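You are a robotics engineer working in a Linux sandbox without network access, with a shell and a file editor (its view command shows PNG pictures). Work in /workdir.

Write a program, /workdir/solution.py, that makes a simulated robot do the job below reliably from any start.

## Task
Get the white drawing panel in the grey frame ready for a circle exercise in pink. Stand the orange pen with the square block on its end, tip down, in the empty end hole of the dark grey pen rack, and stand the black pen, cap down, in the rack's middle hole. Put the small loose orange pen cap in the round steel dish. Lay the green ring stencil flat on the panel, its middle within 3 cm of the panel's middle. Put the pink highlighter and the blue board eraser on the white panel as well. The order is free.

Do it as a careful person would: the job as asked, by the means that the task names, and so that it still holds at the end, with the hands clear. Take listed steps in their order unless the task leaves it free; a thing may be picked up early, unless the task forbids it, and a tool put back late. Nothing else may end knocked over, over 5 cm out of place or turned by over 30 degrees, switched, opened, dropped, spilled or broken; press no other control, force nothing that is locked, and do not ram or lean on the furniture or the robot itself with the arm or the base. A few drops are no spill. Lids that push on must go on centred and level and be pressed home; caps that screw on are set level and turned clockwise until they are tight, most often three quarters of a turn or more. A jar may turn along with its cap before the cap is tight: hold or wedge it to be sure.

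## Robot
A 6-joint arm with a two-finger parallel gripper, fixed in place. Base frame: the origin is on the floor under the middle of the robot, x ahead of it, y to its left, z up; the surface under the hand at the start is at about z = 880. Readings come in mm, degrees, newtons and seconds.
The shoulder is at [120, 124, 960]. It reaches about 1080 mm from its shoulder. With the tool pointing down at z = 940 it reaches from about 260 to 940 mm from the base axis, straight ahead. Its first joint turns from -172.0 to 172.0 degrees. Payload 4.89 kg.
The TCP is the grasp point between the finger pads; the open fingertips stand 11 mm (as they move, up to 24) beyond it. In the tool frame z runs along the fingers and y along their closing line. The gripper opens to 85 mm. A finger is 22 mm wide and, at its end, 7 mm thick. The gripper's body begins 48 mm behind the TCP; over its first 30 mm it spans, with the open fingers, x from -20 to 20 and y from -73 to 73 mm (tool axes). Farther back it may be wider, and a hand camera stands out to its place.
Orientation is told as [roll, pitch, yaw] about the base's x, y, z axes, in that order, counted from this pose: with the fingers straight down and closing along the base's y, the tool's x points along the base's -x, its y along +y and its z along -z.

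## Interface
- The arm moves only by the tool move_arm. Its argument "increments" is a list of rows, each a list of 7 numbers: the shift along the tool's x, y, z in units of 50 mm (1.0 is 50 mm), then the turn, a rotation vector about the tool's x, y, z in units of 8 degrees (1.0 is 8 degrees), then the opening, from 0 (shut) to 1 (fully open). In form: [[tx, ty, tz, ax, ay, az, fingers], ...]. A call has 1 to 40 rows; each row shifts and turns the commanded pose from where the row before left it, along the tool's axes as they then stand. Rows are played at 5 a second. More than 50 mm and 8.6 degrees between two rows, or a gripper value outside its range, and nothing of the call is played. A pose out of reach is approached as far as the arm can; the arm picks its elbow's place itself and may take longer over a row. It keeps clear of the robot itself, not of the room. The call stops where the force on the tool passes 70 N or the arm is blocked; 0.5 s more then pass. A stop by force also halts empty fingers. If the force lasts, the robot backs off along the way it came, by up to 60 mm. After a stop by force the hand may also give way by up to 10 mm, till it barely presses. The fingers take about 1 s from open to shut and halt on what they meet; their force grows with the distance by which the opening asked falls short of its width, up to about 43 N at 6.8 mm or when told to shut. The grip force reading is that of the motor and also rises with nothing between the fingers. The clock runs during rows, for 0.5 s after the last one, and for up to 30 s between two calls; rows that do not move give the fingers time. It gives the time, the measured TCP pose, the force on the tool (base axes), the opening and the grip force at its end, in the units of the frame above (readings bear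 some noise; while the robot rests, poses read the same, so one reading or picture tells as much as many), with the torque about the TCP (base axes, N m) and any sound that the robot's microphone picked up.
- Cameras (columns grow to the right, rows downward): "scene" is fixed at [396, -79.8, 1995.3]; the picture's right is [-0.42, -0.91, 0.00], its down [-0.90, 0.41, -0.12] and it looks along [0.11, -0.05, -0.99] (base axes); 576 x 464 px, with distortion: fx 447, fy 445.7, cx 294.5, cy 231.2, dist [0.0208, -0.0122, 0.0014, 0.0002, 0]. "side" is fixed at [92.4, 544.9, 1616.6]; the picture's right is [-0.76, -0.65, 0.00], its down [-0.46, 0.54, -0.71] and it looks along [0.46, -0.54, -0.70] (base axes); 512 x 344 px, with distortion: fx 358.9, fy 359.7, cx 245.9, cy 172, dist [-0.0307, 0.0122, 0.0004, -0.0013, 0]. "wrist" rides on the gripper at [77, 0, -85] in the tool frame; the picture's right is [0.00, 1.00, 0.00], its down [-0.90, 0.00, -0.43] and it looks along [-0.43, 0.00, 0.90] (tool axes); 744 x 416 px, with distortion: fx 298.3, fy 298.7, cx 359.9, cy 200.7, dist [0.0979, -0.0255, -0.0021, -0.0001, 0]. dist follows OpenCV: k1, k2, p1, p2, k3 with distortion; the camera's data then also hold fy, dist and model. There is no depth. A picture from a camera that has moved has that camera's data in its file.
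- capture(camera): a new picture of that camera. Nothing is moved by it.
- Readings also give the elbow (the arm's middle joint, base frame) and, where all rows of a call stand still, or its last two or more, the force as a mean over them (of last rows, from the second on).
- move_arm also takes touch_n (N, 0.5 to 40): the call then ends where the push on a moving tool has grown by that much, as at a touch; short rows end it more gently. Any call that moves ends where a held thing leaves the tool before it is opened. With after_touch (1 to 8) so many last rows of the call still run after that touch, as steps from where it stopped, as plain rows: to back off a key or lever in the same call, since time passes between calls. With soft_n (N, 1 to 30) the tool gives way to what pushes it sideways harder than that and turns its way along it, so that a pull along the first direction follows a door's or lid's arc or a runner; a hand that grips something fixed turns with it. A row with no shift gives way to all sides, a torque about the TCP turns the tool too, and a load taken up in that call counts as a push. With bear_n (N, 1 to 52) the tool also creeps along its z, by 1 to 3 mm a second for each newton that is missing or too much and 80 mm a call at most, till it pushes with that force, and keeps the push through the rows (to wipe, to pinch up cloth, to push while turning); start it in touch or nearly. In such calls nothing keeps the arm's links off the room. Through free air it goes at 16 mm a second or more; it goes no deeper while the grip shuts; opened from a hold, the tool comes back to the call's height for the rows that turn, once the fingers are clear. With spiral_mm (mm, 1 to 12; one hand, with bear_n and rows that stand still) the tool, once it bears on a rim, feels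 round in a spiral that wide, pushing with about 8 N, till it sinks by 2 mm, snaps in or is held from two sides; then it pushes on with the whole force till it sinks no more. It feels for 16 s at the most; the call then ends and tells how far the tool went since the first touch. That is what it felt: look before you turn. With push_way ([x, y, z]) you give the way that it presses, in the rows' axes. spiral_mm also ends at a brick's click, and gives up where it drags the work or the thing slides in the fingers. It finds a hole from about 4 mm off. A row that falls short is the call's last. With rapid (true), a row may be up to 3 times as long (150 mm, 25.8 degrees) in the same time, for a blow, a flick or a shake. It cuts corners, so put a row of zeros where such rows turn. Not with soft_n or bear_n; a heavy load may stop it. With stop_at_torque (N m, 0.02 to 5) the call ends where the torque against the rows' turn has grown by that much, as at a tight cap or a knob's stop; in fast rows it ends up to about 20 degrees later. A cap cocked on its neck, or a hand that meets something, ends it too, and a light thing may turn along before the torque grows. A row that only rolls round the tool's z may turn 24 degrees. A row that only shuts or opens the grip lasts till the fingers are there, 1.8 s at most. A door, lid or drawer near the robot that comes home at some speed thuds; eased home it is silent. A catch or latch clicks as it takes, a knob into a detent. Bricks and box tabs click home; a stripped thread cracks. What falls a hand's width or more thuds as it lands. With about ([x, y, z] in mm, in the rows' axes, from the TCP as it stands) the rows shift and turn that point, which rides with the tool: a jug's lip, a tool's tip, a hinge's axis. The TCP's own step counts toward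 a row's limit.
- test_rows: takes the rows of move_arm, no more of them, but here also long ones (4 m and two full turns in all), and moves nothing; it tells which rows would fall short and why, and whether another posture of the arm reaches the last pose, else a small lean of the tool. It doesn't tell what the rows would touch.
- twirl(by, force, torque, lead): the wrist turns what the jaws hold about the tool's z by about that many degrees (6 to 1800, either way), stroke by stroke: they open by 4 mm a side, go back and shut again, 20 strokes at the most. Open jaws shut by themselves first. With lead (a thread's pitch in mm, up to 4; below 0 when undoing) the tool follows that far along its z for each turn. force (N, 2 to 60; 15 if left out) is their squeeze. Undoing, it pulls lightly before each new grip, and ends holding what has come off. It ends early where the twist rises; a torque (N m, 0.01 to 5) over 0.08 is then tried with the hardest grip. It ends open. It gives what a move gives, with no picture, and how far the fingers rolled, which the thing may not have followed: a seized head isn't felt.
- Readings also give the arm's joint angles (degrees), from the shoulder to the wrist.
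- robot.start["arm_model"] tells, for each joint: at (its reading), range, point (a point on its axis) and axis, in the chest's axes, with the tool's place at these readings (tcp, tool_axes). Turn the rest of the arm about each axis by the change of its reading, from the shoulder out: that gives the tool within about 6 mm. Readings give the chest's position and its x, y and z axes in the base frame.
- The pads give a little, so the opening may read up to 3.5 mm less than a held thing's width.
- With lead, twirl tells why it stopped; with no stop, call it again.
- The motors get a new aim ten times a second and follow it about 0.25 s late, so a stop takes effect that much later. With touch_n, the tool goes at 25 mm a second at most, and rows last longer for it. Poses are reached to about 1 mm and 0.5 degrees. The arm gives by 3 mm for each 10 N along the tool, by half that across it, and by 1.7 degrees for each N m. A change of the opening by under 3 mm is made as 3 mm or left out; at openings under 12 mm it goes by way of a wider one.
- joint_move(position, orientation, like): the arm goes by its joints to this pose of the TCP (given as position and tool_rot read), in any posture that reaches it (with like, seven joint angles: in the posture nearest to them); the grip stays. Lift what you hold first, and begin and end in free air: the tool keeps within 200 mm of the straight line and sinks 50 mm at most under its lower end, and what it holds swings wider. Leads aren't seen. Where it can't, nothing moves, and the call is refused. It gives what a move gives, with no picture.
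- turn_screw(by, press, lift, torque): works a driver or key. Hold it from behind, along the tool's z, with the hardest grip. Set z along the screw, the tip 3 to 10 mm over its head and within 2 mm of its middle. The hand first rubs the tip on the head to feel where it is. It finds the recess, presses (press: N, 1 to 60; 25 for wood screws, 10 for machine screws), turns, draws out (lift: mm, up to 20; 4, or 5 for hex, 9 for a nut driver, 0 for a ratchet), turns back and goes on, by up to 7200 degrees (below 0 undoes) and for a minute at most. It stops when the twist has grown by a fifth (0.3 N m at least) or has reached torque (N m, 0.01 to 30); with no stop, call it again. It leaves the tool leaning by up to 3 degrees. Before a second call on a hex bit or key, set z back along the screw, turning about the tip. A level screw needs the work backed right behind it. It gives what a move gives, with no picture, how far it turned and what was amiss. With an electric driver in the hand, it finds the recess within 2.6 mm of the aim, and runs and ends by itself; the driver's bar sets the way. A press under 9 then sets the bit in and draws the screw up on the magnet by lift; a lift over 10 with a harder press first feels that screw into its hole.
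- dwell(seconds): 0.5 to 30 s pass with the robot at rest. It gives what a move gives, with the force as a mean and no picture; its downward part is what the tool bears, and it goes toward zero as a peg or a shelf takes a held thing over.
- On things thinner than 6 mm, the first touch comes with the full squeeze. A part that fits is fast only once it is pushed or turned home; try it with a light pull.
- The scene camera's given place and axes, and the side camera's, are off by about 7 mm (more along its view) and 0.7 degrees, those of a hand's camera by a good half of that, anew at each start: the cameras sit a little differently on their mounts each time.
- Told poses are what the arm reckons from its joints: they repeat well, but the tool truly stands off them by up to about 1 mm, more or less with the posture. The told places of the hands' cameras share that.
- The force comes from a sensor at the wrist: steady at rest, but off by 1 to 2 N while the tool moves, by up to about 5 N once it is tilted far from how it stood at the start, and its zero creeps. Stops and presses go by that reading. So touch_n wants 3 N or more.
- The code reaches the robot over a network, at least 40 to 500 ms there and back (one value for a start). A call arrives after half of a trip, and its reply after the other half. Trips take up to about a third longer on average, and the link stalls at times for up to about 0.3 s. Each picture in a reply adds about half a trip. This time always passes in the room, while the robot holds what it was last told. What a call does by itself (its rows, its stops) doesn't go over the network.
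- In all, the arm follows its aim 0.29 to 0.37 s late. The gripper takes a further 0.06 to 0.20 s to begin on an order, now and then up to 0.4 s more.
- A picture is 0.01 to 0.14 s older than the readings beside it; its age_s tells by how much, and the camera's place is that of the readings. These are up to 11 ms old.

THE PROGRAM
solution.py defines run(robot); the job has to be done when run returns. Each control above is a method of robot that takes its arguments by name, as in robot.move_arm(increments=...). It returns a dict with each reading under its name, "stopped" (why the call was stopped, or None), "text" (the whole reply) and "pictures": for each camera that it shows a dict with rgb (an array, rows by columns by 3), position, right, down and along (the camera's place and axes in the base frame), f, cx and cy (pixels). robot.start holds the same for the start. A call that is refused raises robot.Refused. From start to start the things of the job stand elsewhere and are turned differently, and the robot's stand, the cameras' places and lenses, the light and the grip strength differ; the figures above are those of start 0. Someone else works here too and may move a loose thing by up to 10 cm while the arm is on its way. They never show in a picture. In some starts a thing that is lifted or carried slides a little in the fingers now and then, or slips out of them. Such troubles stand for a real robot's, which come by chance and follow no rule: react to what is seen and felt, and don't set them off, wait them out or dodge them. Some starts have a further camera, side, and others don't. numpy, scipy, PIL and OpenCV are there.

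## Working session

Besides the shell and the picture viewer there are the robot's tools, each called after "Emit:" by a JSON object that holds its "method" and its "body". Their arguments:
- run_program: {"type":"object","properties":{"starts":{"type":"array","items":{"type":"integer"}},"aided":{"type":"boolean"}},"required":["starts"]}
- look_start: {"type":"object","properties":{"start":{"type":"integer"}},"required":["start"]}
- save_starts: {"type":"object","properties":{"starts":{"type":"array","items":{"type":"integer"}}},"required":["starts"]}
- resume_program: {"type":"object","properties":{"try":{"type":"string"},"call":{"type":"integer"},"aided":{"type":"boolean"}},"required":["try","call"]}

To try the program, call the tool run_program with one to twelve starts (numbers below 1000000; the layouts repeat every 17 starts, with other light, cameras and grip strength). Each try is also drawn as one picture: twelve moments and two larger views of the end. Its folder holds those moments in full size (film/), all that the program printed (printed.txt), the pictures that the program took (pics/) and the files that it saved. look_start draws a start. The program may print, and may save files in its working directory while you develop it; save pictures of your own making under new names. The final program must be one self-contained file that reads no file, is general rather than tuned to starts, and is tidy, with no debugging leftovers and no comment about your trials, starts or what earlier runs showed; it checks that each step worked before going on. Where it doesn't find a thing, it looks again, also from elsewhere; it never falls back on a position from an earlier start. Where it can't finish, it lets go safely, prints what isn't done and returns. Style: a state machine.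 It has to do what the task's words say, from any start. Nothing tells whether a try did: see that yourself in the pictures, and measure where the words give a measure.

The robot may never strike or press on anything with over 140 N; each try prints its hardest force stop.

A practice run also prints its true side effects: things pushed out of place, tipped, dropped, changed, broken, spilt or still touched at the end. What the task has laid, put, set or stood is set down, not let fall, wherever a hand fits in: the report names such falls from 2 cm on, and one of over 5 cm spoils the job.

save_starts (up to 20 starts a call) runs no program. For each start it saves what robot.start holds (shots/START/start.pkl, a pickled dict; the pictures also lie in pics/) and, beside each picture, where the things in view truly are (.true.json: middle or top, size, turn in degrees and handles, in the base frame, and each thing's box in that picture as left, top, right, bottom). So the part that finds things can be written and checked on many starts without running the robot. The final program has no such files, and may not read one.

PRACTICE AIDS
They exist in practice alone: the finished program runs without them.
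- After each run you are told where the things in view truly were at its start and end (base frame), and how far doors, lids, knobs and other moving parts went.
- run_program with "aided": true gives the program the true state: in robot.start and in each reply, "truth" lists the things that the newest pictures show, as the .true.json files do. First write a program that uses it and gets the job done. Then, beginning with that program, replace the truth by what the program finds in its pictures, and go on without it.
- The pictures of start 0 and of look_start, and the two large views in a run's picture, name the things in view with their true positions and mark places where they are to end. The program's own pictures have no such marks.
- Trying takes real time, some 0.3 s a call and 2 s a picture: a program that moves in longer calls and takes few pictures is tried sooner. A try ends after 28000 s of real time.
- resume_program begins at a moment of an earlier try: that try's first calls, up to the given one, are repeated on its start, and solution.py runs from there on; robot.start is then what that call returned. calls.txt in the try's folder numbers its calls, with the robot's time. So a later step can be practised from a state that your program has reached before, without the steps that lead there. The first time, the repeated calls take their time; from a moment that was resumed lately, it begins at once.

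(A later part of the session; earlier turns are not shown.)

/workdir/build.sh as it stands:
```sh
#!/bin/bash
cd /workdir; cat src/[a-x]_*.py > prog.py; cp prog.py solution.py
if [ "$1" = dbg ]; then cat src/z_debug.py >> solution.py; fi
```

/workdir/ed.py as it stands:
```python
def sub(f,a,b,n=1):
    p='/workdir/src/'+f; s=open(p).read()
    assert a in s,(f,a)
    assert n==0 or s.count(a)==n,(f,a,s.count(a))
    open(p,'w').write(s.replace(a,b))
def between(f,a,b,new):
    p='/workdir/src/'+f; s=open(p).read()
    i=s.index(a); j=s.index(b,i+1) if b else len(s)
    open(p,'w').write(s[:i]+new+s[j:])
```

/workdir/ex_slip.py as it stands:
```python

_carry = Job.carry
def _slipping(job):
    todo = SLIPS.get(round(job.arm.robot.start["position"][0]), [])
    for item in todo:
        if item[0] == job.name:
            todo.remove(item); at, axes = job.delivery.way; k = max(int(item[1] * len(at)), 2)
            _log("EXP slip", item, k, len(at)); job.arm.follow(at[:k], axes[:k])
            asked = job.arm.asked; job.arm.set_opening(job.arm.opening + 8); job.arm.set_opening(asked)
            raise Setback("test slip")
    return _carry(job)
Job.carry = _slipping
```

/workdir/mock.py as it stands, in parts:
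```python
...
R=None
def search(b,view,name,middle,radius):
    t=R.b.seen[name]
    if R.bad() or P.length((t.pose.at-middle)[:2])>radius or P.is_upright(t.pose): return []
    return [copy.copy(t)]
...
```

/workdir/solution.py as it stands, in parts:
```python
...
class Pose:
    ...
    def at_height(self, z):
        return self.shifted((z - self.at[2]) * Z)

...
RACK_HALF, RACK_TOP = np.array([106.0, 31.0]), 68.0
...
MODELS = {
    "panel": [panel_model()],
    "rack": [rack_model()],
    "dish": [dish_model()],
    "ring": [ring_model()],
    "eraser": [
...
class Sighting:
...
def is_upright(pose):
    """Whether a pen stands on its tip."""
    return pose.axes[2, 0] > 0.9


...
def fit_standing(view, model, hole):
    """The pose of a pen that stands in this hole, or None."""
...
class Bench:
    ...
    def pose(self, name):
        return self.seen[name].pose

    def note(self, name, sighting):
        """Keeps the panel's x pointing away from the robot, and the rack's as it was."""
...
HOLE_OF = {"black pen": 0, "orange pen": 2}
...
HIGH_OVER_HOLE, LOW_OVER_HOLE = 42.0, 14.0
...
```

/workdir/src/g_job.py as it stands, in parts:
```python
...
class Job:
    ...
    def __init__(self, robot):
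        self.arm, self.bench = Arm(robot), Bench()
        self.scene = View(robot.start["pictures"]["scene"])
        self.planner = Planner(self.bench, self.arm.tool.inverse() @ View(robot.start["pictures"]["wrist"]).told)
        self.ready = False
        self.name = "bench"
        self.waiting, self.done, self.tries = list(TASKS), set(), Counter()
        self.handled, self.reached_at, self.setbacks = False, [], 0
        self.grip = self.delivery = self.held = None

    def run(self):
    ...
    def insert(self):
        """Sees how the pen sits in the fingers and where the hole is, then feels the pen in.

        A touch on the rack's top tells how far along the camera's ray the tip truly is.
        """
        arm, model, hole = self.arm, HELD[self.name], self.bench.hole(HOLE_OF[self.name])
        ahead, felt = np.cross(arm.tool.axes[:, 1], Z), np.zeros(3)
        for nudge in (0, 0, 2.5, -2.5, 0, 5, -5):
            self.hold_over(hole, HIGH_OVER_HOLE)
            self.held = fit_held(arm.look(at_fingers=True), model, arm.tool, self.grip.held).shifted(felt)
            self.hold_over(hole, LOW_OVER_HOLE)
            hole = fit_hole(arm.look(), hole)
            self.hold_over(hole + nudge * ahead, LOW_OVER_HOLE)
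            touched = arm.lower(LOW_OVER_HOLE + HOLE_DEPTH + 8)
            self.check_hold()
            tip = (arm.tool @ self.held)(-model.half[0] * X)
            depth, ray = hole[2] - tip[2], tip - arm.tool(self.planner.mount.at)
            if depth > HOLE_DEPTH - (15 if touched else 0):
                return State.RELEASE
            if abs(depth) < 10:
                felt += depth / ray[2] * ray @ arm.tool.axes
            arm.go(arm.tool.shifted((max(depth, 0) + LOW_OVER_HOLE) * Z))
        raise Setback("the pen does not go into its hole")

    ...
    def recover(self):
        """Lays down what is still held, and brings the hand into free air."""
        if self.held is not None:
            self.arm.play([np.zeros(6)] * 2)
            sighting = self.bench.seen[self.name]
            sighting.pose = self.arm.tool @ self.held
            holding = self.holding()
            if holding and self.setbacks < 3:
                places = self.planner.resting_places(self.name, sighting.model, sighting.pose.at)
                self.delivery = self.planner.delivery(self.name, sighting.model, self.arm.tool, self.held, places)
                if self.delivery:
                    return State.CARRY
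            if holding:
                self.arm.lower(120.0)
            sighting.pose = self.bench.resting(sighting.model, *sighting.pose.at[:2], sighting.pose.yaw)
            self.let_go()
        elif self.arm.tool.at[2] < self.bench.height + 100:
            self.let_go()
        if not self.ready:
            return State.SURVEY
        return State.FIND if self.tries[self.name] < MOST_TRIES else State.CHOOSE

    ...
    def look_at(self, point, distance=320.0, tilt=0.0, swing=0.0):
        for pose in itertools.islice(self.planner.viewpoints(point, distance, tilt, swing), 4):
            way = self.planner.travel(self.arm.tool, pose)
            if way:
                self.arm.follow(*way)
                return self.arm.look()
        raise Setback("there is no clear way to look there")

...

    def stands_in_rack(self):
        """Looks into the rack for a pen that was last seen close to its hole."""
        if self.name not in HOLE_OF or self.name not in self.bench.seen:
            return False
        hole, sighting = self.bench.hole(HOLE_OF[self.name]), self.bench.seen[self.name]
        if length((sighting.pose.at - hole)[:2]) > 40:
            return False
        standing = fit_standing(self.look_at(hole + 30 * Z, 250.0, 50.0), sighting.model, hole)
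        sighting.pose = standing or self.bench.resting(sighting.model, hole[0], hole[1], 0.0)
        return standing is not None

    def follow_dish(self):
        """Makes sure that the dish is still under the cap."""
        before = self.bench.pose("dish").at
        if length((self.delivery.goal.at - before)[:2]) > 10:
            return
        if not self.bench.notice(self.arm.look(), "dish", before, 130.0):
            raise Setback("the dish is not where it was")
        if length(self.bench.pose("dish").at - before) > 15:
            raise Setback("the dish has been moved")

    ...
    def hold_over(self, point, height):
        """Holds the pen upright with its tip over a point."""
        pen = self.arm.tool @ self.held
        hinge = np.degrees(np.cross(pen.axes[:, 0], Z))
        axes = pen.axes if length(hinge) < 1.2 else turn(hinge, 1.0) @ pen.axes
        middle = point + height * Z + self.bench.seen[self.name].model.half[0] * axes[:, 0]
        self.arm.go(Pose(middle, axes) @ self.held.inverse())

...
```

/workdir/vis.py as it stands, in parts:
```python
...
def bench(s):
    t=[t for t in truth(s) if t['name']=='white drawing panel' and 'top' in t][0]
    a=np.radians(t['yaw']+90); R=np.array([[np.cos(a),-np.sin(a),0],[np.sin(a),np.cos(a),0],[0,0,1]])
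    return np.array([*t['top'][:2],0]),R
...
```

```bash
cd /workdir && export OMP_NUM_THREADS=1 OPENBLAS_NUM_THREADS=1 && python - <<'E'
from ed import *
f='g_job.py'
between(f,"    def stands_in_rack(self)","    def follow_dish",'''    def stands_in_rack(self):
        """Looks into the rack for a pen that has been brought there, each time from another side."""
        if self.name not in self.brought_to_rack:
            return False
        hole, model = self.bench.hole(HOLE_OF[self.name]), MODELS[self.name][0]
        swing = (0.0, 20.0, -20.0)[self.brought_to_rack[self.name] % 3]
        self.brought_to_rack[self.name] += 1
        standing = fit_standing(self.look_at(hole + 30 * Z, 250.0, 50.0, swing), model, hole)
        if standing:
            self.bench.note(self.name, Sighting(model, standing))
        return standing is not None

''')
sub(f,"        self.grip = self.delivery = self.held = None\n","        self.brought_to_rack = {}\n        self.grip = self.delivery = self.held = None\n")
sub(f,"        ahead, felt = np.cross","        self.brought_to_rack[self.name] = 0\n        ahead, felt = np.cross")
sub(f,'''            if holding and self.setbacks < 3:
''','''            if holding and self.setbacks < 3:
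                if is_upright(sighting.pose):
                    self.hold_over(sighting.pose.at_height(self.bench.height + RACK_TOP).at, HIGH_OVER_HOLE)
''')
E
./build.sh dbg; cp solution.py dbgprog.py; cat ex_drop.py ex_slip.py >> solution.py; cat >> solution.py <<'E'

CASES = {509: [("ring", -115, 5), ("ring", -111, 0), ("ring", -80, 0), ("ring", -112, -160)],
         430: [("ring", -120, 5), ("ring", -50, -165), ("ring", -100, -165), ("ring", -125, -175)]}
SLIPS = {284: [("cap", 0.5), ("black pen", 0.6), ("orange pen", 0.25), ("highlighter", 0.7), ("eraser", 0.5)],
         604: [("cap", 0.7), ("black pen", 0.35), ("orange pen", 0.6)],
         525: [("black pen", 0.8), ("orange pen", 0.8)]}
E
sed -i "s/^def search(b,view/if hasattr(P,'_log'): P.Arm.look.__closure__\ndef search(b,view/" mock.py
(timeout 300 python mock.py prog 2 2 0.05 > o1.txt 2>&1 &  timeout 300 python mock.py solution 3 3 0.0 > o2.txt 2>&1; wait); cat o1.txt o2.txt
```

```text
0 14 calls 209 setbacks 5 unplaced [] said 0  o=85 z=1190 29s
1 5 calls 225 setbacks 6 unplaced [] said 0  o=85 z=1190 36s
0 13 calls 162 setbacks 0 unplaced [] said 0  o=85 z=1190 25s
1 16 calls 161 setbacks 0 unplaced [] said 0  o=85 z=1190 23s
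2 14 calls 171 setbacks 0 unplaced [] said 0  o=85 z=1190 21s
```

```bash
cd /workdir && ls runs | tail -5 && wc -l solution.py prog.py src/*.py && tail -40 solution.py
```

```text
022_start11
022_start12
022_start135
022_start3
022_start7
  1693 solution.py
  1586 prog.py
   101 src/a_head.py
   124 src/b_models.py
   301 src/c_vision.py
   188 src/d_cell.py
   251 src/e_arm.py
   251 src/f_plan.py
   370 src/g_job.py
    55 src/z_debug.py
  4920 total
    s.pose = b.resting(s.model, p[0], p[1], goal.yaw); job.let_go(); return True

def redo(job, name):
    job.tries.clear(); job.name = name; job.waiting = []; job.reached_at = []; state = State.FIND
    while state not in (State.CHOOSE, State.DONE):
        try: state = getattr(job, state.name.lower())()
        except Setback as e:
            _log("PRINT", name, state.name, e); _b.print(name, state.name, str(e)[:50]); job.setbacks += 1; state = State.RECOVER if job.setbacks < 5 else State.DONE
    return name in job.done

def run(robot):
    job = Job(robot); job.run()
    key = round(robot.start["position"][0])
    for name, *where in CASES.get(key, []):
        _log("EXP", name, where)
        try:
            if not drop_at(job, name, *where): continue
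        except Setback as e:
            _log("EXP drop failed", e); job.recover(); redo(job, name); continue
        t = job.arm.reading["time"]; ok = redo(job, name)
        _b.print("EXP", name, where, "ok" if ok else "FAILED", dict(job.tries), round(job.arm.reading["time"] - t))
        if not ok: break

_carry = Job.carry
def _slipping(job):
    todo = SLIPS.get(round(job.arm.robot.start["position"][0]), [])
    for item in todo:
        if item[0] == job.name:
            todo.remove(item); at, axes = job.delivery.way; k = max(int(item[1] * len(at)), 2)
            _log("EXP slip", item, k, len(at)); job.arm.follow(at[:k], axes[:k])
            asked = job.arm.asked; job.arm.set_opening(job.arm.opening + 8); job.arm.set_opening(asked)
            raise Setback("test slip")
    return _carry(job)
Job.carry = _slipping

CASES = {509: [("ring", -115, 5), ("ring", -111, 0), ("ring", -80, 0), ("ring", -112, -160)],
         430: [("ring", -120, 5), ("ring", -50, -165), ("ring", -100, -165), ("ring", -125, -175)]}
SLIPS = {284: [("cap", 0.5), ("black pen", 0.6), ("orange pen", 0.25), ("highlighter", 0.7), ("eraser", 0.5)],
         604: [("cap", 0.7), ("black pen", 0.35), ("orange pen", 0.6)],
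         525: [("black pen", 0.8), ("orange pen", 0.8)]}
```

```bash
cd /workdir && ls -la --time-style=full-iso runs | tail -22; ls -la --time-style=full-iso solution.py; for d in runs/022_*; do echo $d; ls $d; cat $d/printed.txt | head -20; done
```

```text
drwxr-xr-x  4 agent agent 4096 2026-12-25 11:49:31.549741495 +0000 017_start9
drwxr-xr-x  4 agent agent 4096 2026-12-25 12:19:37.321803730 +0000 018_start10
drwxr-xr-x  4 agent agent 4096 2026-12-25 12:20:55.161806413 +0000 018_start11
drwxr-xr-x  4 agent agent 4096 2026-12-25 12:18:00.097800379 +0000 018_start14
drwxr-xr-x  4 agent agent 4096 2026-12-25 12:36:12.233838019 +0000 019_start0
drwxr-xr-x  4 agent agent 4096 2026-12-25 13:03:18.269894060 +0000 019_start12
drwxr-xr-x  4 agent agent 4096 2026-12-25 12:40:26.821846793 +0000 019_start13
drwxr-xr-x  4 agent agent 4096 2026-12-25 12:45:37.225857491 +0000 019_start15
drwxr-xr-x  4 agent agent 4096 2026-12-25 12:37:01.897839731 +0000 019_start16
drwxr-xr-x  4 agent agent 4096 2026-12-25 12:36:37.913838904 +0000 019_start2
drwxr-xr-x  4 agent agent 4096 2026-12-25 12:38:13.797842209 +0000 019_start4
drwxr-xr-x  4 agent agent 4096 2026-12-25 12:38:03.581841857 +0000 019_start9
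drwxr-xr-x  4 agent agent 4096 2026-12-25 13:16:45.289921873 +0000 020_start0
drwxr-xr-x  4 agent agent 4096 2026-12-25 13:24:57.193938826 +0000 020_start12
drwxr-xr-x  4 agent agent 4096 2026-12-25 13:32:46.289954993 +0000 021_start0
drwxr-xr-x  4 agent agent 4096 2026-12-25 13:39:52.421969680 +0000 021_start12
drwxr-xr-x  4 agent agent 4096 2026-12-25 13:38:38.365967127 +0000 021_start4
drwxr-xr-x  4 agent agent 4096 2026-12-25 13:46:22.769983133 +0000 022_start11
drwxr-xr-x  4 agent agent 4096 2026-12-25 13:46:30.297983392 +0000 022_start12
drwxr-xr-x  4 agent agent 4096 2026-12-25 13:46:37.453983639 +0000 022_start135
drwxr-xr-x  4 agent agent 4096 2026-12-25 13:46:28.457983329 +0000 022_start3
drwxr-xr-x  4 agent agent 4096 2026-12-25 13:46:44.181983871 +0000 022_start7
-rw-r--r-- 1 agent agent 79254 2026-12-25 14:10:39.326033332 +0000 solution.py
runs/022_start11
calls.txt
film
film.png
log.txt
pics
printed.txt
solution.py
Traceback (most recent call last):
  File "solution.py", line 1657, in run
    job = Job(robot); job.run()
                      ~~~~~~~^^
  File "solution.py", line 1266, in run
    state = getattr(self, state.name.lower())()
  File "solution.py", line 1630, in new
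    _T["job"] = job; _log(n.upper(), job.name); return old(job)
                                                       ~~~^^^^^
  File "solution.py", line 1335, in approach
    plan = self.planner.transfer(self.name, self.arm.tool, stubborn=misses % 4 == 3)
  File "solution.py", line 1598, in new
    after(r, _time.process_time() - t, *a, **k); return r
    ~~~~~^^^^^^^^^^^^^^^^^^^^^^^^^^^^^^^^^^^^^^
TypeError: <lambda>() got an unexpected keyword argument 'stubborn'
runs/022_start12
calls.txt
film
film.png
log.txt
pics
printed.txt
solution.py
Traceback (most recent call last):
  File "solution.py", line 1657, in run
    job = Job(robot); job.run()
                      ~~~~~~~^^
  File "solution.py", line 1266, in run
    state = getattr(self, state.name.lower())()
  File "solution.py", line 1630, in new
    _T["job"] = job; _log(n.upper(), job.name); return old(job)
                                                       ~~~^^^^^
  File "solution.py", line 1335, in approach
    plan = self.planner.transfer(self.name, self.arm.tool, stubborn=misses % 4 == 3)
  File "solution.py", line 1598, in new
    after(r, _time.process_time() - t, *a, **k); return r
    ~~~~~^^^^^^^^^^^^^^^^^^^^^^^^^^^^^^^^^^^^^^
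TypeError: <lambda>() got an unexpected keyword argument 'stubborn'
runs/022_start135
calls.txt
film
film.png
log.txt
pics
printed.txt
solution.py
Traceback (most recent call last):
  File "solution.py", line 1657, in run
    job = Job(robot); job.run()
                      ~~~~~~~^^
  File "solution.py", line 1266, in run
    state = getattr(self, state.name.lower())()
  File "solution.py", line 1630, in new
    _T["job"] = job; _log(n.upper(), job.name); return old(job)
                                                       ~~~^^^^^
  File "solution.py", line 1335, in approach
    plan = self.planner.transfer(self.name, self.arm.tool, stubborn=misses % 4 == 3)
  File "solution.py", line 1598, in new
    after(r, _time.process_time() - t, *a, **k); return r
    ~~~~~^^^^^^^^^^^^^^^^^^^^^^^^^^^^^^^^^^^^^^
TypeError: <lambda>() got an unexpected keyword argument 'stubborn'
runs/022_start3
calls.txt
film
film.png
log.txt
pics
printed.txt
solution.py
Traceback (most recent call last):
  File "solution.py", line 1657, in run
    job = Job(robot); job.run()
                      ~~~~~~~^^
  File "solution.py", line 1266, in run
    state = getattr(self, state.name.lower())()
  File "solution.py", line 1630, in new
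    _T["job"] = job; _log(n.upper(), job.name); return old(job)
                                                       ~~~^^^^^
  File "solution.py", line 1335, in approach
    plan = self.planner.transfer(self.name, self.arm.tool, stubborn=misses % 4 == 3)
  File "solution.py", line 1598, in new
    after(r, _time.process_time() - t, *a, **k); return r
    ~~~~~^^^^^^^^^^^^^^^^^^^^^^^^^^^^^^^^^^^^^^
TypeError: <lambda>() got an unexpected keyword argument 'stubborn'
runs/022_start7
calls.txt
film
film.png
log.txt
pics
printed.txt
solution.py
Traceback (most recent call last):
  File "solution.py", line 1657, in run
    job = Job(robot); job.run()
                      ~~~~~~~^^
  File "solution.py", line 1266, in run
    state = getattr(self, state.name.lower())()
  File "solution.py", line 1630, in new
    _T["job"] = job; _log(n.upper(), job.name); return old(job)
                                                       ~~~^^^^^
  File "solution.py", line 1335, in approach
    plan = self.planner.transfer(self.name, self.arm.tool, stubborn=misses % 4 == 3)
  File "solution.py", line 1598, in new
    after(r, _time.process_time() - t, *a, **k); return r
    ~~~~~^^^^^^^^^^^^^^^^^^^^^^^^^^^^^^^^^^^^^^
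TypeError: <lambda>() got an unexpected keyword argument 'stubborn'
```

```bash
cd /workdir && cat src/a_head.py src/b_models.py src/g_job.py
```

```text
"""Gets the drawing panel ready for a circle exercise.

The scene camera gives a first idea of where things are.  The wrist camera is
then calibrated on the bench, and each thing is found from close by, by fitting
the outline of its model to the picture.  A state machine (class Job) takes the
things in turn: find, grasp, carry low, set down by touch, check.

Lengths are in mm, angles in degrees, places in the robot's base frame.
"""

import heapq
import itertools
from collections import Counter
from dataclasses import dataclass
from enum import Enum, auto
from functools import cached_property

import cv2
import numpy as np
from scipy.ndimage import map_coordinates
from scipy.optimize import least_squares, minimize
from scipy.spatial.transform import Rotation


class Setback(Exception):
    """A step did not work out."""


# --------------------------------------------------------------------------
# Geometry
# --------------------------------------------------------------------------

X, Y, Z = np.eye(3)
TOOL_DOWN = np.diag([-1.0, 1.0, -1.0])


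def turn(axis, degrees):
    return cv2.Rodrigues(np.radians(degrees) * np.asarray(axis, float))[0]


def turn_vector(axes):
    return np.degrees(Rotation.from_matrix(axes).as_rotvec())


def wrap(degrees):
    return (degrees + 180.0) % 360.0 - 180.0


def bearing(vector):
    return float(np.degrees(np.arctan2(vector[1], vector[0])))


def length(vector):
    return float(np.linalg.norm(vector))


def ramp(value, zero, one):
    return np.clip((value - zero) / (one - zero), 0.0, 1.0)


@dataclass
class Pose:
    """A place and three axes (the columns of a matrix)."""

    at: np.ndarray
    axes: np.ndarray

    def __call__(self, points):
        return np.asarray(points, float) @ self.axes.T + self.at

    def __matmul__(self, other):
        return Pose(self(other.at), self.axes @ other.axes)

    def inverse(self):
        return Pose(-self.at @ self.axes, self.axes.T)

    def shifted(self, by):
        return Pose(self.at + by, self.axes)

    def at_height(self, z):
        return self.shifted((z - self.at[2]) * Z)

    @property
    def yaw(self):
        return bearing(self.axes[:, 0])


def box(x, y, z):
    return np.array(list(itertools.product(x, y, z)), float)


def disc(radius, z, x=0.0):
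    angle = np.linspace(0, 2 * np.pi, 32, endpoint=False)
    return np.column_stack([x + radius * np.cos(angle), radius * np.sin(angle), np.full(32, z)])


def rod(start, end, radius):
    """A cylinder along x."""
    return np.vstack([disc(radius, x)[::2, [2, 0, 1]] for x in (start, end)])


# --------------------------------------------------------------------------
# What the things look like
# --------------------------------------------------------------------------

BENCH_HEIGHT = 880.0
PANEL_HALF, PANEL_TOP = np.array([84.0, 134.0]), 5.0
FRAME_HALF, FRAME_TOP = np.array([106.0, 156.0]), 10.0
RACK_HALF, RACK_TOP = np.array([106.0, 31.0]), 68.0
HOLE_PITCH, HOLE_RADIUS, HOLE_DEPTH = 42.0, 8.5, 62.0
PEN_RADIUS, PEN_TOP = 5.6, 152.0
DISH_RADIUS, DISH_TOP, DISH_FLOOR_RADIUS, DISH_FLOOR = 73.0, 42.0, 62.0, 14.0
RING_OUTER, RING_INNER = 36.0, 25.0


@dataclass
class Part:
    """A convex piece of one look, and how much it counts; below 0 it is an opening in another."""

    look: str
    points: np.ndarray
    weight: float = 1.0


@dataclass
class Model:
    """A thing in one way of resting.  Its x runs along its length, a pen's from tip to rear.

    half: its half size.  underside: stretches along x (from, to, depth under the origin);
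    none if the origin is on the bench.  period: the turn after which it looks the same
    (0 if round).  ends: how much more the outline counts at the thing's two ends.
    """

    parts: list
    half: tuple
    underside: list
    period: float
    detail: float = 3.0
    least_fit: float = 0.5
    ends: float = 0.0


def ring_model():
    parts = [Part("green", disc(RING_OUTER, 0.5)), Part("green", disc(RING_INNER, 0.5), -1.0)]
    return Model(parts, (RING_OUTER, RING_OUTER, 1.0), [(-RING_OUTER, RING_OUTER, 1.0)], 0.0)


def dish_model():
    parts = [Part("edge", disc(DISH_RADIUS, DISH_TOP)), Part("edge", disc(DISH_FLOOR_RADIUS, DISH_FLOOR), -1.0)]
    return Model(parts, (DISH_RADIUS, DISH_RADIUS, DISH_TOP), [], 0.0, detail=5.0)


def panel_model():
    x, y = PANEL_HALF
    parts = [Part("white", box((-x, x), (-y, y), (FRAME_TOP - 2.0,)))]
    return Model(parts, (*FRAME_HALF, FRAME_TOP), [], 180.0, detail=9.0)


def rack_model():
    x, y = RACK_HALF
    parts = [Part("dark", box((-x, x), (-y, y), (0.0, RACK_TOP)))]
    return Model(parts, (x, y, RACK_TOP), [], 180.0, detail=5.0)


MODELS = {
    "panel": [panel_model()],
    "rack": [rack_model()],
    "dish": [dish_model()],
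    "ring": [ring_model()],
    "eraser": [
        Model([Part("blue", box((-49.5, 49.5), (-20.5, 20.5), (-7.0, 13.0)))],
              (51.0, 22.0, 14.0), [(-50.0, 50.0, 14.0)], 180.0, least_fit=0.4)
    ],
    "highlighter": [
        Model([Part("pink", rod(-58, 58, 8.5))], (67.0, 8.5, 8.5), [(-60.0, 60.0, 8.5)], 180.0)
    ],
    "cap": [
        Model([Part("vermilion", rod(-13.5, 13.5, PEN_RADIUS)[:, [1, 2, 0]])],
              (PEN_RADIUS, PEN_RADIUS, 13.5), [(-1.0, 1.0, 13.5)], 0.0),
        Model([Part("vermilion", rod(-13.5, 13.5, PEN_RADIUS))],
              (13.5, PEN_RADIUS, PEN_RADIUS), [(-13.0, 13.0, PEN_RADIUS)], 180.0),
    ],
    "black pen": [
        Model([Part("slim", rod(-72.5, 41.5, PEN_RADIUS)), Part("beige", rod(49, 67.5, PEN_RADIUS), 2.5)],
              (72.5, PEN_RADIUS, PEN_RADIUS), [(-68.0, 68.0, PEN_RADIUS)], 360.0)
    ],
    "orange pen": [
        Model([Part("orange", rod(-49.5, 39.5, PEN_RADIUS)),
               Part("orange", box((43.5, 68.5), (-12.5, 12.5), (-12.5, 12.5)))],
              (68.5, 12.5, 12.5), [(-49.5, 40.0, PEN_RADIUS), (43.5, 68.5, 12.5)], 360.0)
    ],
}

# The pens as the wrist camera sees them in the fingers.
HELD = {
    "black pen": Model([Part("slim", np.vstack([rod(-71.5, -71.5, 3.0), rod(-67.5, -8, PEN_RADIUS)])),
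                        Part("beige", box((50.0, 68.5), (-PEN_RADIUS, PEN_RADIUS), (4.0,)), 0.7)],
                       (72.5, PEN_RADIUS, PEN_RADIUS), [], 360.0, detail=1.6, ends=8.0),
    "orange pen": Model([Part("orange", np.vstack([rod(-49.0, -49.0, 5.0), box((38.0,), (-5.2, 5.2), (4.0,))])),
                         Part("orange", box((44.0, 68.0), (-12.0, 12.0), (12.5,)), 0.3)],
                        (68.5, 12.5, 12.5), [], 360.0, detail=1.6, ends=8.0),
}
HOLE = Model([Part("black", disc(HOLE_RADIUS, 0.0))], (HOLE_RADIUS, HOLE_RADIUS, 0.0), [], 0.0)


@dataclass
class Sighting:
    model: Model
    pose: Pose
    fit: float = 0.0


def is_upright(pose):
    """Whether a pen stands on its tip."""
    return pose.axes[2, 0] > 0.9


def hull(model):
    """Points on the outside of a thing."""
    x, y, z = model.half
    if not model.period:
        return np.vstack([disc(x, -z)[::2], disc(x, z)[::2]])
    return box(np.linspace(-x, x, 11), (-y, y), (-z, z))


# --------------------------------------------------------------------------
# The job
# --------------------------------------------------------------------------

TASKS = {
    "cap": "put the orange pen cap in the dish",
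    "black pen": "stand the black pen in the rack's middle hole",
    "orange pen": "stand the orange pen in the rack's end hole",
    "eraser": "put the eraser on the panel",
    "highlighter": "put the highlighter on the panel",
    "ring": "lay the ring stencil in the middle of the panel",
}
MOST_TRIES, MOST_SETBACKS_IN_A_ROW = 16, 5
PARKING_RADIUS, PARKING_HEIGHT, DUCKED_HEIGHT, PARKING_YAWS = 480.0, 230.0, 145.0, (80.0, -65.0)


class State(Enum):
    SURVEY = auto()
    CALIBRATE = auto()
    CHOOSE = auto()
    FIND = auto()
    APPROACH = auto()
    REACH = auto()
    GRASP = auto()
    DRAG = auto()
    CARRY = auto()
    INSERT = auto()
    SET_DOWN = auto()
    RELEASE = auto()
    RECOVER = auto()
    FINISH = auto()
    GIVE_UP = auto()
    DONE = auto()


class Job:
    """Each state has a method of its name, which gives the next state or raises a Setback."""

    def __init__(self, robot):
        self.arm, self.bench = Arm(robot), Bench()
        self.scene = View(robot.start["pictures"]["scene"])
        self.planner = Planner(self.bench, self.arm.tool.inverse() @ View(robot.start["pictures"]["wrist"]).told)
        self.ready = False
        self.name = "bench"
        self.waiting, self.done, self.tries = list(TASKS), set(), Counter()
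        self.handled, self.reached_at, self.setbacks = False, [], 0
        self.brought_to_rack = {}
        self.grip = self.delivery = self.held = None

    def run(self):
        state = State.SURVEY
        while state is not State.DONE:
            try:
                state = getattr(self, state.name.lower())()
            except (Setback, self.arm.robot.Refused) as setback:
                print(f"{self.name}, {state.name.lower()}: {setback}")
                self.setbacks += 1
                if state in (State.FINISH, State.GIVE_UP):
                    state = State.DONE
                else:
                    state = State.RECOVER if self.setbacks < MOST_SETBACKS_IN_A_ROW else State.GIVE_UP
        for name, task in TASKS.items():
            print("done:" if name in self.done else "NOT done:", task)

    # ---- States

    def survey(self):
        """Gets a first idea of the bench from the scene camera."""
        for yaw in PARKING_YAWS:
            self.swing_to(yaw)
            view = self.arm.look("scene")
            for name in MODELS:
                found = self.bench.search(view, name, self.scene_middle(), 850.0)
                if found and name not in self.bench.seen:
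                    self.bench.note(name, found[0])
            if "panel" in self.bench.seen and "rack" in self.bench.seen:
                return State.CALIBRATE
        raise Setback("the panel and the rack are not both in sight")

    def calibrate(self):
        """Finds how the wrist camera sits, then the exact places of panel and rack."""
        middle = (self.bench.pose("panel").at + self.bench.pose("rack").at) / 2
        views = [self.look_at(middle, *wish) for wish in
                 [(330, 0, 70), (330, -18, 0), (330, 0, -70), (330, 35, 0), (470, 0, 0)]]
        calibration = calibrate_mount(views, middle)
        if calibration is None:
            raise Setback("too few marks were seen on the bench")
        self.arm.mount_error = self.arm.mount_error @ calibration[0]
        self.bench.height = calibration[1]
        self.locate("panel")
        self.bench.orient_rack(self.locate("rack"))
        self.ready = True
        return State.CHOOSE

    def choose(self):
        """Goes through the tasks until a whole round finds nothing to do."""
        if not self.waiting and self.handled:
            self.waiting, self.handled = list(TASKS), False
        self.waiting = [name for name in self.waiting if self.tries[name] < MOST_TRIES]
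        if not self.waiting:
            return State.FINISH
        self.name, self.reached_at = self.waiting.pop(0), []
        return State.FIND

    def find(self):
        """Finds the thing and sees whether it is where it belongs."""
        self.done.discard(self.name)
        self.tries[self.name] += 1
        self.setbacks = 0
        if not self.stands_in_rack():
            self.locate(self.name)
        if self.bench.in_place(self.name):
            self.done.add(self.name)
            return State.CHOOSE
        return State.APPROACH if self.tries[self.name] < MOST_TRIES else State.CHOOSE

    def approach(self):
        """Hovers over the thing, and follows it if it has moved.  What is blocked waits for the next round."""
        if self.name == "cap" or self.name in HOLE_OF:
            self.locate("dish" if self.name == "cap" else "rack")
        misses = sum(length(place - self.bench.pose(self.name).at) < 30 for place in self.reached_at)
        for looks in range(5):
            plan = self.planner.transfer(self.name, self.arm.tool, stubborn=misses % 4 == 3)
            if not plan:
                print(f"{self.name}: there is no clear way to move it now")
                return State.CHOOSE
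            self.grip, self.delivery = plan
            hover, tool = self.grip.hover, self.arm.tool
            if looks and length(hover.at - tool.at) < 20 and angle_between(hover, tool) < 10:
                return State.REACH
            self.travel(hover)
            if not self.bench.notice(self.arm.look(), self.name, self.bench.pose(self.name).at, 130.0):
                raise Setback("it is not where it was")
        raise Setback("it keeps moving")

    def reach(self):
        """Lowers the fingers round the thing or into the ring, to a touch of the bench if the thing is low."""
        arm, grip = self.arm, self.grip
        self.handled = True
        self.reached_at.append(self.bench.pose(self.name).at)
        arm.set_opening(grip.handling.opening)
        arm.go(grip.tool.shifted(DESCENT * Z))
        spare = grip.tool(fingertips(arm.opening))[:, 2].min() - grip.floor
        touched = arm.lower(DESCENT + (spare + 6.0 if grip.gap < 3.0 else 0.0))
        if touched and arm.tool.at[2] > grip.tool.at[2] - spare + 4.0:
            raise Setback("the fingers met something on their way down")
        if grip.handling is DRAGGING:
            if not touched:
                raise Setback("the fingers did not reach the bench")
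            return State.DRAG
        if touched and spare > 1.0:
            arm.go(arm.tool.shifted(spare * Z))
        return State.GRASP

    def grasp(self):
        self.arm.set_opening(self.grip.handling.squeeze)
        self.held = self.grip.held
        self.check_hold()
        return State.CARRY

    def drag(self):
        """Slides the ring along, with the fingertips bearing lightly on the bench inside it."""
        at, axes = self.delivery.way
        self.bench.seen[self.name].pose = self.delivery.goal
        self.arm.follow(at - at[0] + self.arm.tool.at, axes, bear_n=3.0)
        self.let_go()
        return State.FIND

    def carry(self):
        self.arm.follow(*self.delivery.way)
        self.check_hold()
        if self.name == "cap":
            self.follow_dish()
        return State.INSERT if is_upright(self.delivery.goal) else State.SET_DOWN

    def insert(self):
        """Sees how the pen sits in the fingers and where the hole is, then feels the pen in.

        A touch on the rack's top tells how far along the camera's ray the tip truly is.
        """
        arm, model, hole = self.arm, HELD[self.name], self.bench.hole(HOLE_OF[self.name])
        self.brought_to_rack[self.name] = 0
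        ahead, felt = np.cross(arm.tool.axes[:, 1], Z), np.zeros(3)
        for nudge in (0, 0, 2.5, -2.5, 0, 5, -5):
            self.hold_over(hole, HIGH_OVER_HOLE)
            self.held = fit_held(arm.look(at_fingers=True), model, arm.tool, self.grip.held).shifted(felt)
            self.hold_over(hole, LOW_OVER_HOLE)
            hole = fit_hole(arm.look(), hole)
            self.hold_over(hole + nudge * ahead, LOW_OVER_HOLE)
            touched = arm.lower(LOW_OVER_HOLE + HOLE_DEPTH + 8)
            self.check_hold()
            tip = (arm.tool @ self.held)(-model.half[0] * X)
            depth, ray = hole[2] - tip[2], tip - arm.tool(self.planner.mount.at)
            if depth > HOLE_DEPTH - (15 if touched else 0):
                return State.RELEASE
            if abs(depth) < 10:
                felt += depth / ray[2] * ray @ arm.tool.axes
            arm.go(arm.tool.shifted((max(depth, 0) + LOW_OVER_HOLE) * Z))
        raise Setback("the pen does not go into its hole")

    def set_down(self):
        """Lowers the thing to a touch; one that has sagged in the fingers is pressed level."""
        def height_left():
            return self.arm.tool.at[2] - (self.delivery.goal @ self.held.inverse()).at[2]

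        self.arm.lower(height_left() + 8.0)
        if height_left() > 8.0:
            self.arm.lower(height_left(), force=11.0)
        if height_left() > 20.0:
            self.arm.go(self.arm.tool.shifted(15 * Z))
            raise Setback("something is in its place")
        return State.RELEASE

    def release(self):
        self.bench.seen[self.name].pose = self.arm.tool @ self.held
        self.let_go()
        return State.FIND

    def recover(self):
        """Lays down what is still held, and brings the hand into free air."""
        if self.held is not None:
            self.arm.play([np.zeros(6)] * 2)
            sighting = self.bench.seen[self.name]
            sighting.pose = self.arm.tool @ self.held
            holding = self.holding()
            if holding and self.setbacks < 3:
                if is_upright(sighting.pose):
                    self.hold_over(sighting.pose.at_height(self.bench.height + RACK_TOP).at, HIGH_OVER_HOLE)
                places = self.planner.resting_places(self.name, sighting.model, sighting.pose.at)
                self.delivery = self.planner.delivery(self.name, sighting.model, self.arm.tool, self.held, places)
                if self.delivery:
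                    return State.CARRY
            if holding:
                self.arm.lower(120.0)
            sighting.pose = self.bench.resting(sighting.model, *sighting.pose.at[:2], sighting.pose.yaw)
            self.let_go()
        elif self.arm.tool.at[2] < self.bench.height + 100:
            self.let_go()
        if not self.ready:
            return State.SURVEY
        return State.FIND if self.tries[self.name] < MOST_TRIES else State.CHOOSE

    def finish(self):
        """Brings the hand clear of everything."""
        self.swing_to(0.0)
        return State.DONE

    def give_up(self):
        """Lets go, having lowered what may still be held."""
        if self.held is not None:
            self.arm.lower(120.0)
        self.let_go()
        return State.DONE

    # ---- Looking

    def scene_middle(self):
        camera = self.scene.camera
        return camera((0, 0, (self.bench.height - camera.at[2]) / camera.axes[2, 2]))

    def look_at(self, point, distance=320.0, tilt=0.0, swing=0.0):
        for pose in itertools.islice(self.planner.viewpoints(point, distance, tilt, swing), 4):
            way = self.planner.travel(self.arm.tool, pose)
            if way:
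                self.arm.follow(*way)
                return self.arm.look()
        raise Setback("there is no clear way to look there")

    def places_to_search(self, name):
        """Where it was last, where the scene camera sees its like, then all over the bench."""
        if name in self.bench.seen:
            last = self.bench.pose(name).at_height(self.bench.height).at
            yield last, 320.0, 0.0, 0.0
            yield last, 380.0, 20.0, 60.0
        self.swing_to(PARKING_YAWS[0])
        for sighting in self.bench.search(self.arm.look("scene"), name, self.scene_middle(), 850.0)[:2]:
            yield sighting.pose.at, 320.0, 0.0, 0.0
        for x, y in [(-300, 200), (-300, -150), (-300, -550), (20, -500), (20, -100)]:
            yield self.bench.pose("panel")((x, y, 0)), 460.0, 10.0, 0.0

    def locate(self, name):
        """Finds a thing in the middle of a close view, and gives that view."""
        for point, distance, tilt, swing in self.places_to_search(name):
            for _ in range(3):
                view = self.look_at(point, distance, tilt, swing)
                if not self.bench.notice(view, name, point, 0.7 * distance):
                    break
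                if distance < 400 and length((self.bench.pose(name).at - point)[:2]) < 70:
                    self.bench.refresh(view, name)
                    return view
                point, distance = self.bench.pose(name).at, min(distance, 380.0)
        if name in TASKS:
            self.bench.seen.pop(name, None)
        self.tries[self.name] += MOST_TRIES // 3
        raise Setback(f"the {name} is not to be seen")

    def stands_in_rack(self):
        """Looks into the rack for a pen that has been brought there, each time from another side."""
        if self.name not in self.brought_to_rack:
            return False
        hole, model = self.bench.hole(HOLE_OF[self.name]), MODELS[self.name][0]
        swing = (0.0, 20.0, -20.0)[self.brought_to_rack[self.name] % 3]
        self.brought_to_rack[self.name] += 1
        standing = fit_standing(self.look_at(hole + 30 * Z, 250.0, 50.0, swing), model, hole)
        if standing:
            self.bench.note(self.name, Sighting(model, standing))
        return standing is not None

    def follow_dish(self):
        """Makes sure that the dish is still under the cap."""
        before = self.bench.pose("dish").at
        if length((self.delivery.goal.at - before)[:2]) > 10:
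            return
        if not self.bench.notice(self.arm.look(), "dish", before, 130.0):
            raise Setback("the dish is not where it was")
        if length(self.bench.pose("dish").at - before) > 15:
            raise Setback("the dish has been moved")

    # ---- Moving and holding

    def travel(self, goal):
        way = self.planner.travel(self.arm.tool, goal)
        if not way:
            raise Setback("there is no clear way there")
        self.arm.follow(*way)

    def swing_to(self, yaw):
        """Draws the arm in and swings it round over the bench; on the right it ducks under the mast's head."""
        def parked(angle, radius=PARKING_RADIUS):
            height = np.interp(angle, (-75, -50), (DUCKED_HEIGHT, PARKING_HEIGHT))
            return Pose(SHOULDER + turn(Z, angle) @ (radius, 0, height), leaning(angle))

        if "panel" in self.bench.seen:
            self.travel(parked(np.clip(outward(self.arm.tool.at), -60.0, 20.0)))
        here = self.arm.tool.at - SHOULDER
        first, last = (bearing(here) + 4, length(here[:2]), 0.0), (yaw, PARKING_RADIUS, 1.0)
        arc = [(*parked(angle, radius).at, share, share)
               for angle, radius, share in np.linspace(first, last, 2 + int(abs(yaw - first[0]) / 30))]
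        self.arm.follow(*Move(self.arm.tool, parked(yaw)).way([(*self.arm.tool.at, 0, 0), *arc]))

    def holding(self):
        """The opening tells this, except for the lightly pinched ring, which is looked for."""
        arm, handling = self.arm, self.grip.handling
        if self.name != "ring":
            return abs(arm.opening - handling.width) < 4.5 and arm.opening > handling.squeeze + 2.0
        model, pose = MODELS["ring"][0], arm.tool @ self.held
        return fit_outline(arm.look(), model, lambda change: pose.shifted((*change, 0.0)), (1.0, 1.0)).fit > 0.55

    def check_hold(self):
        if not self.holding():
            raise Setback("it is not in the fingers")

    def hold_over(self, point, height):
        """Holds the pen upright with its tip over a point."""
        pen = self.arm.tool @ self.held
        hinge = np.degrees(np.cross(pen.axes[:, 0], Z))
        axes = pen.axes if length(hinge) < 1.2 else turn(hinge, 1.0) @ pen.axes
        middle = point + height * Z + self.bench.seen[self.name].model.half[0] * axes[:, 0]
        self.arm.go(Pose(middle, axes) @ self.held.inverse())

    def let_go(self):
        """Opens a little, draws the hand back along the fingers and opens it wide."""
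        self.held = None
        self.arm.set_opening(min(max(self.arm.opening + 12.0, 24.0), FULL_OPENING))
        self.arm.go(self.arm.tool @ Pose(-WITHDRAWAL * Z, np.eye(3)))
        self.arm.set_opening(FULL_OPENING)


def run(robot):
    Job(robot).run()
```

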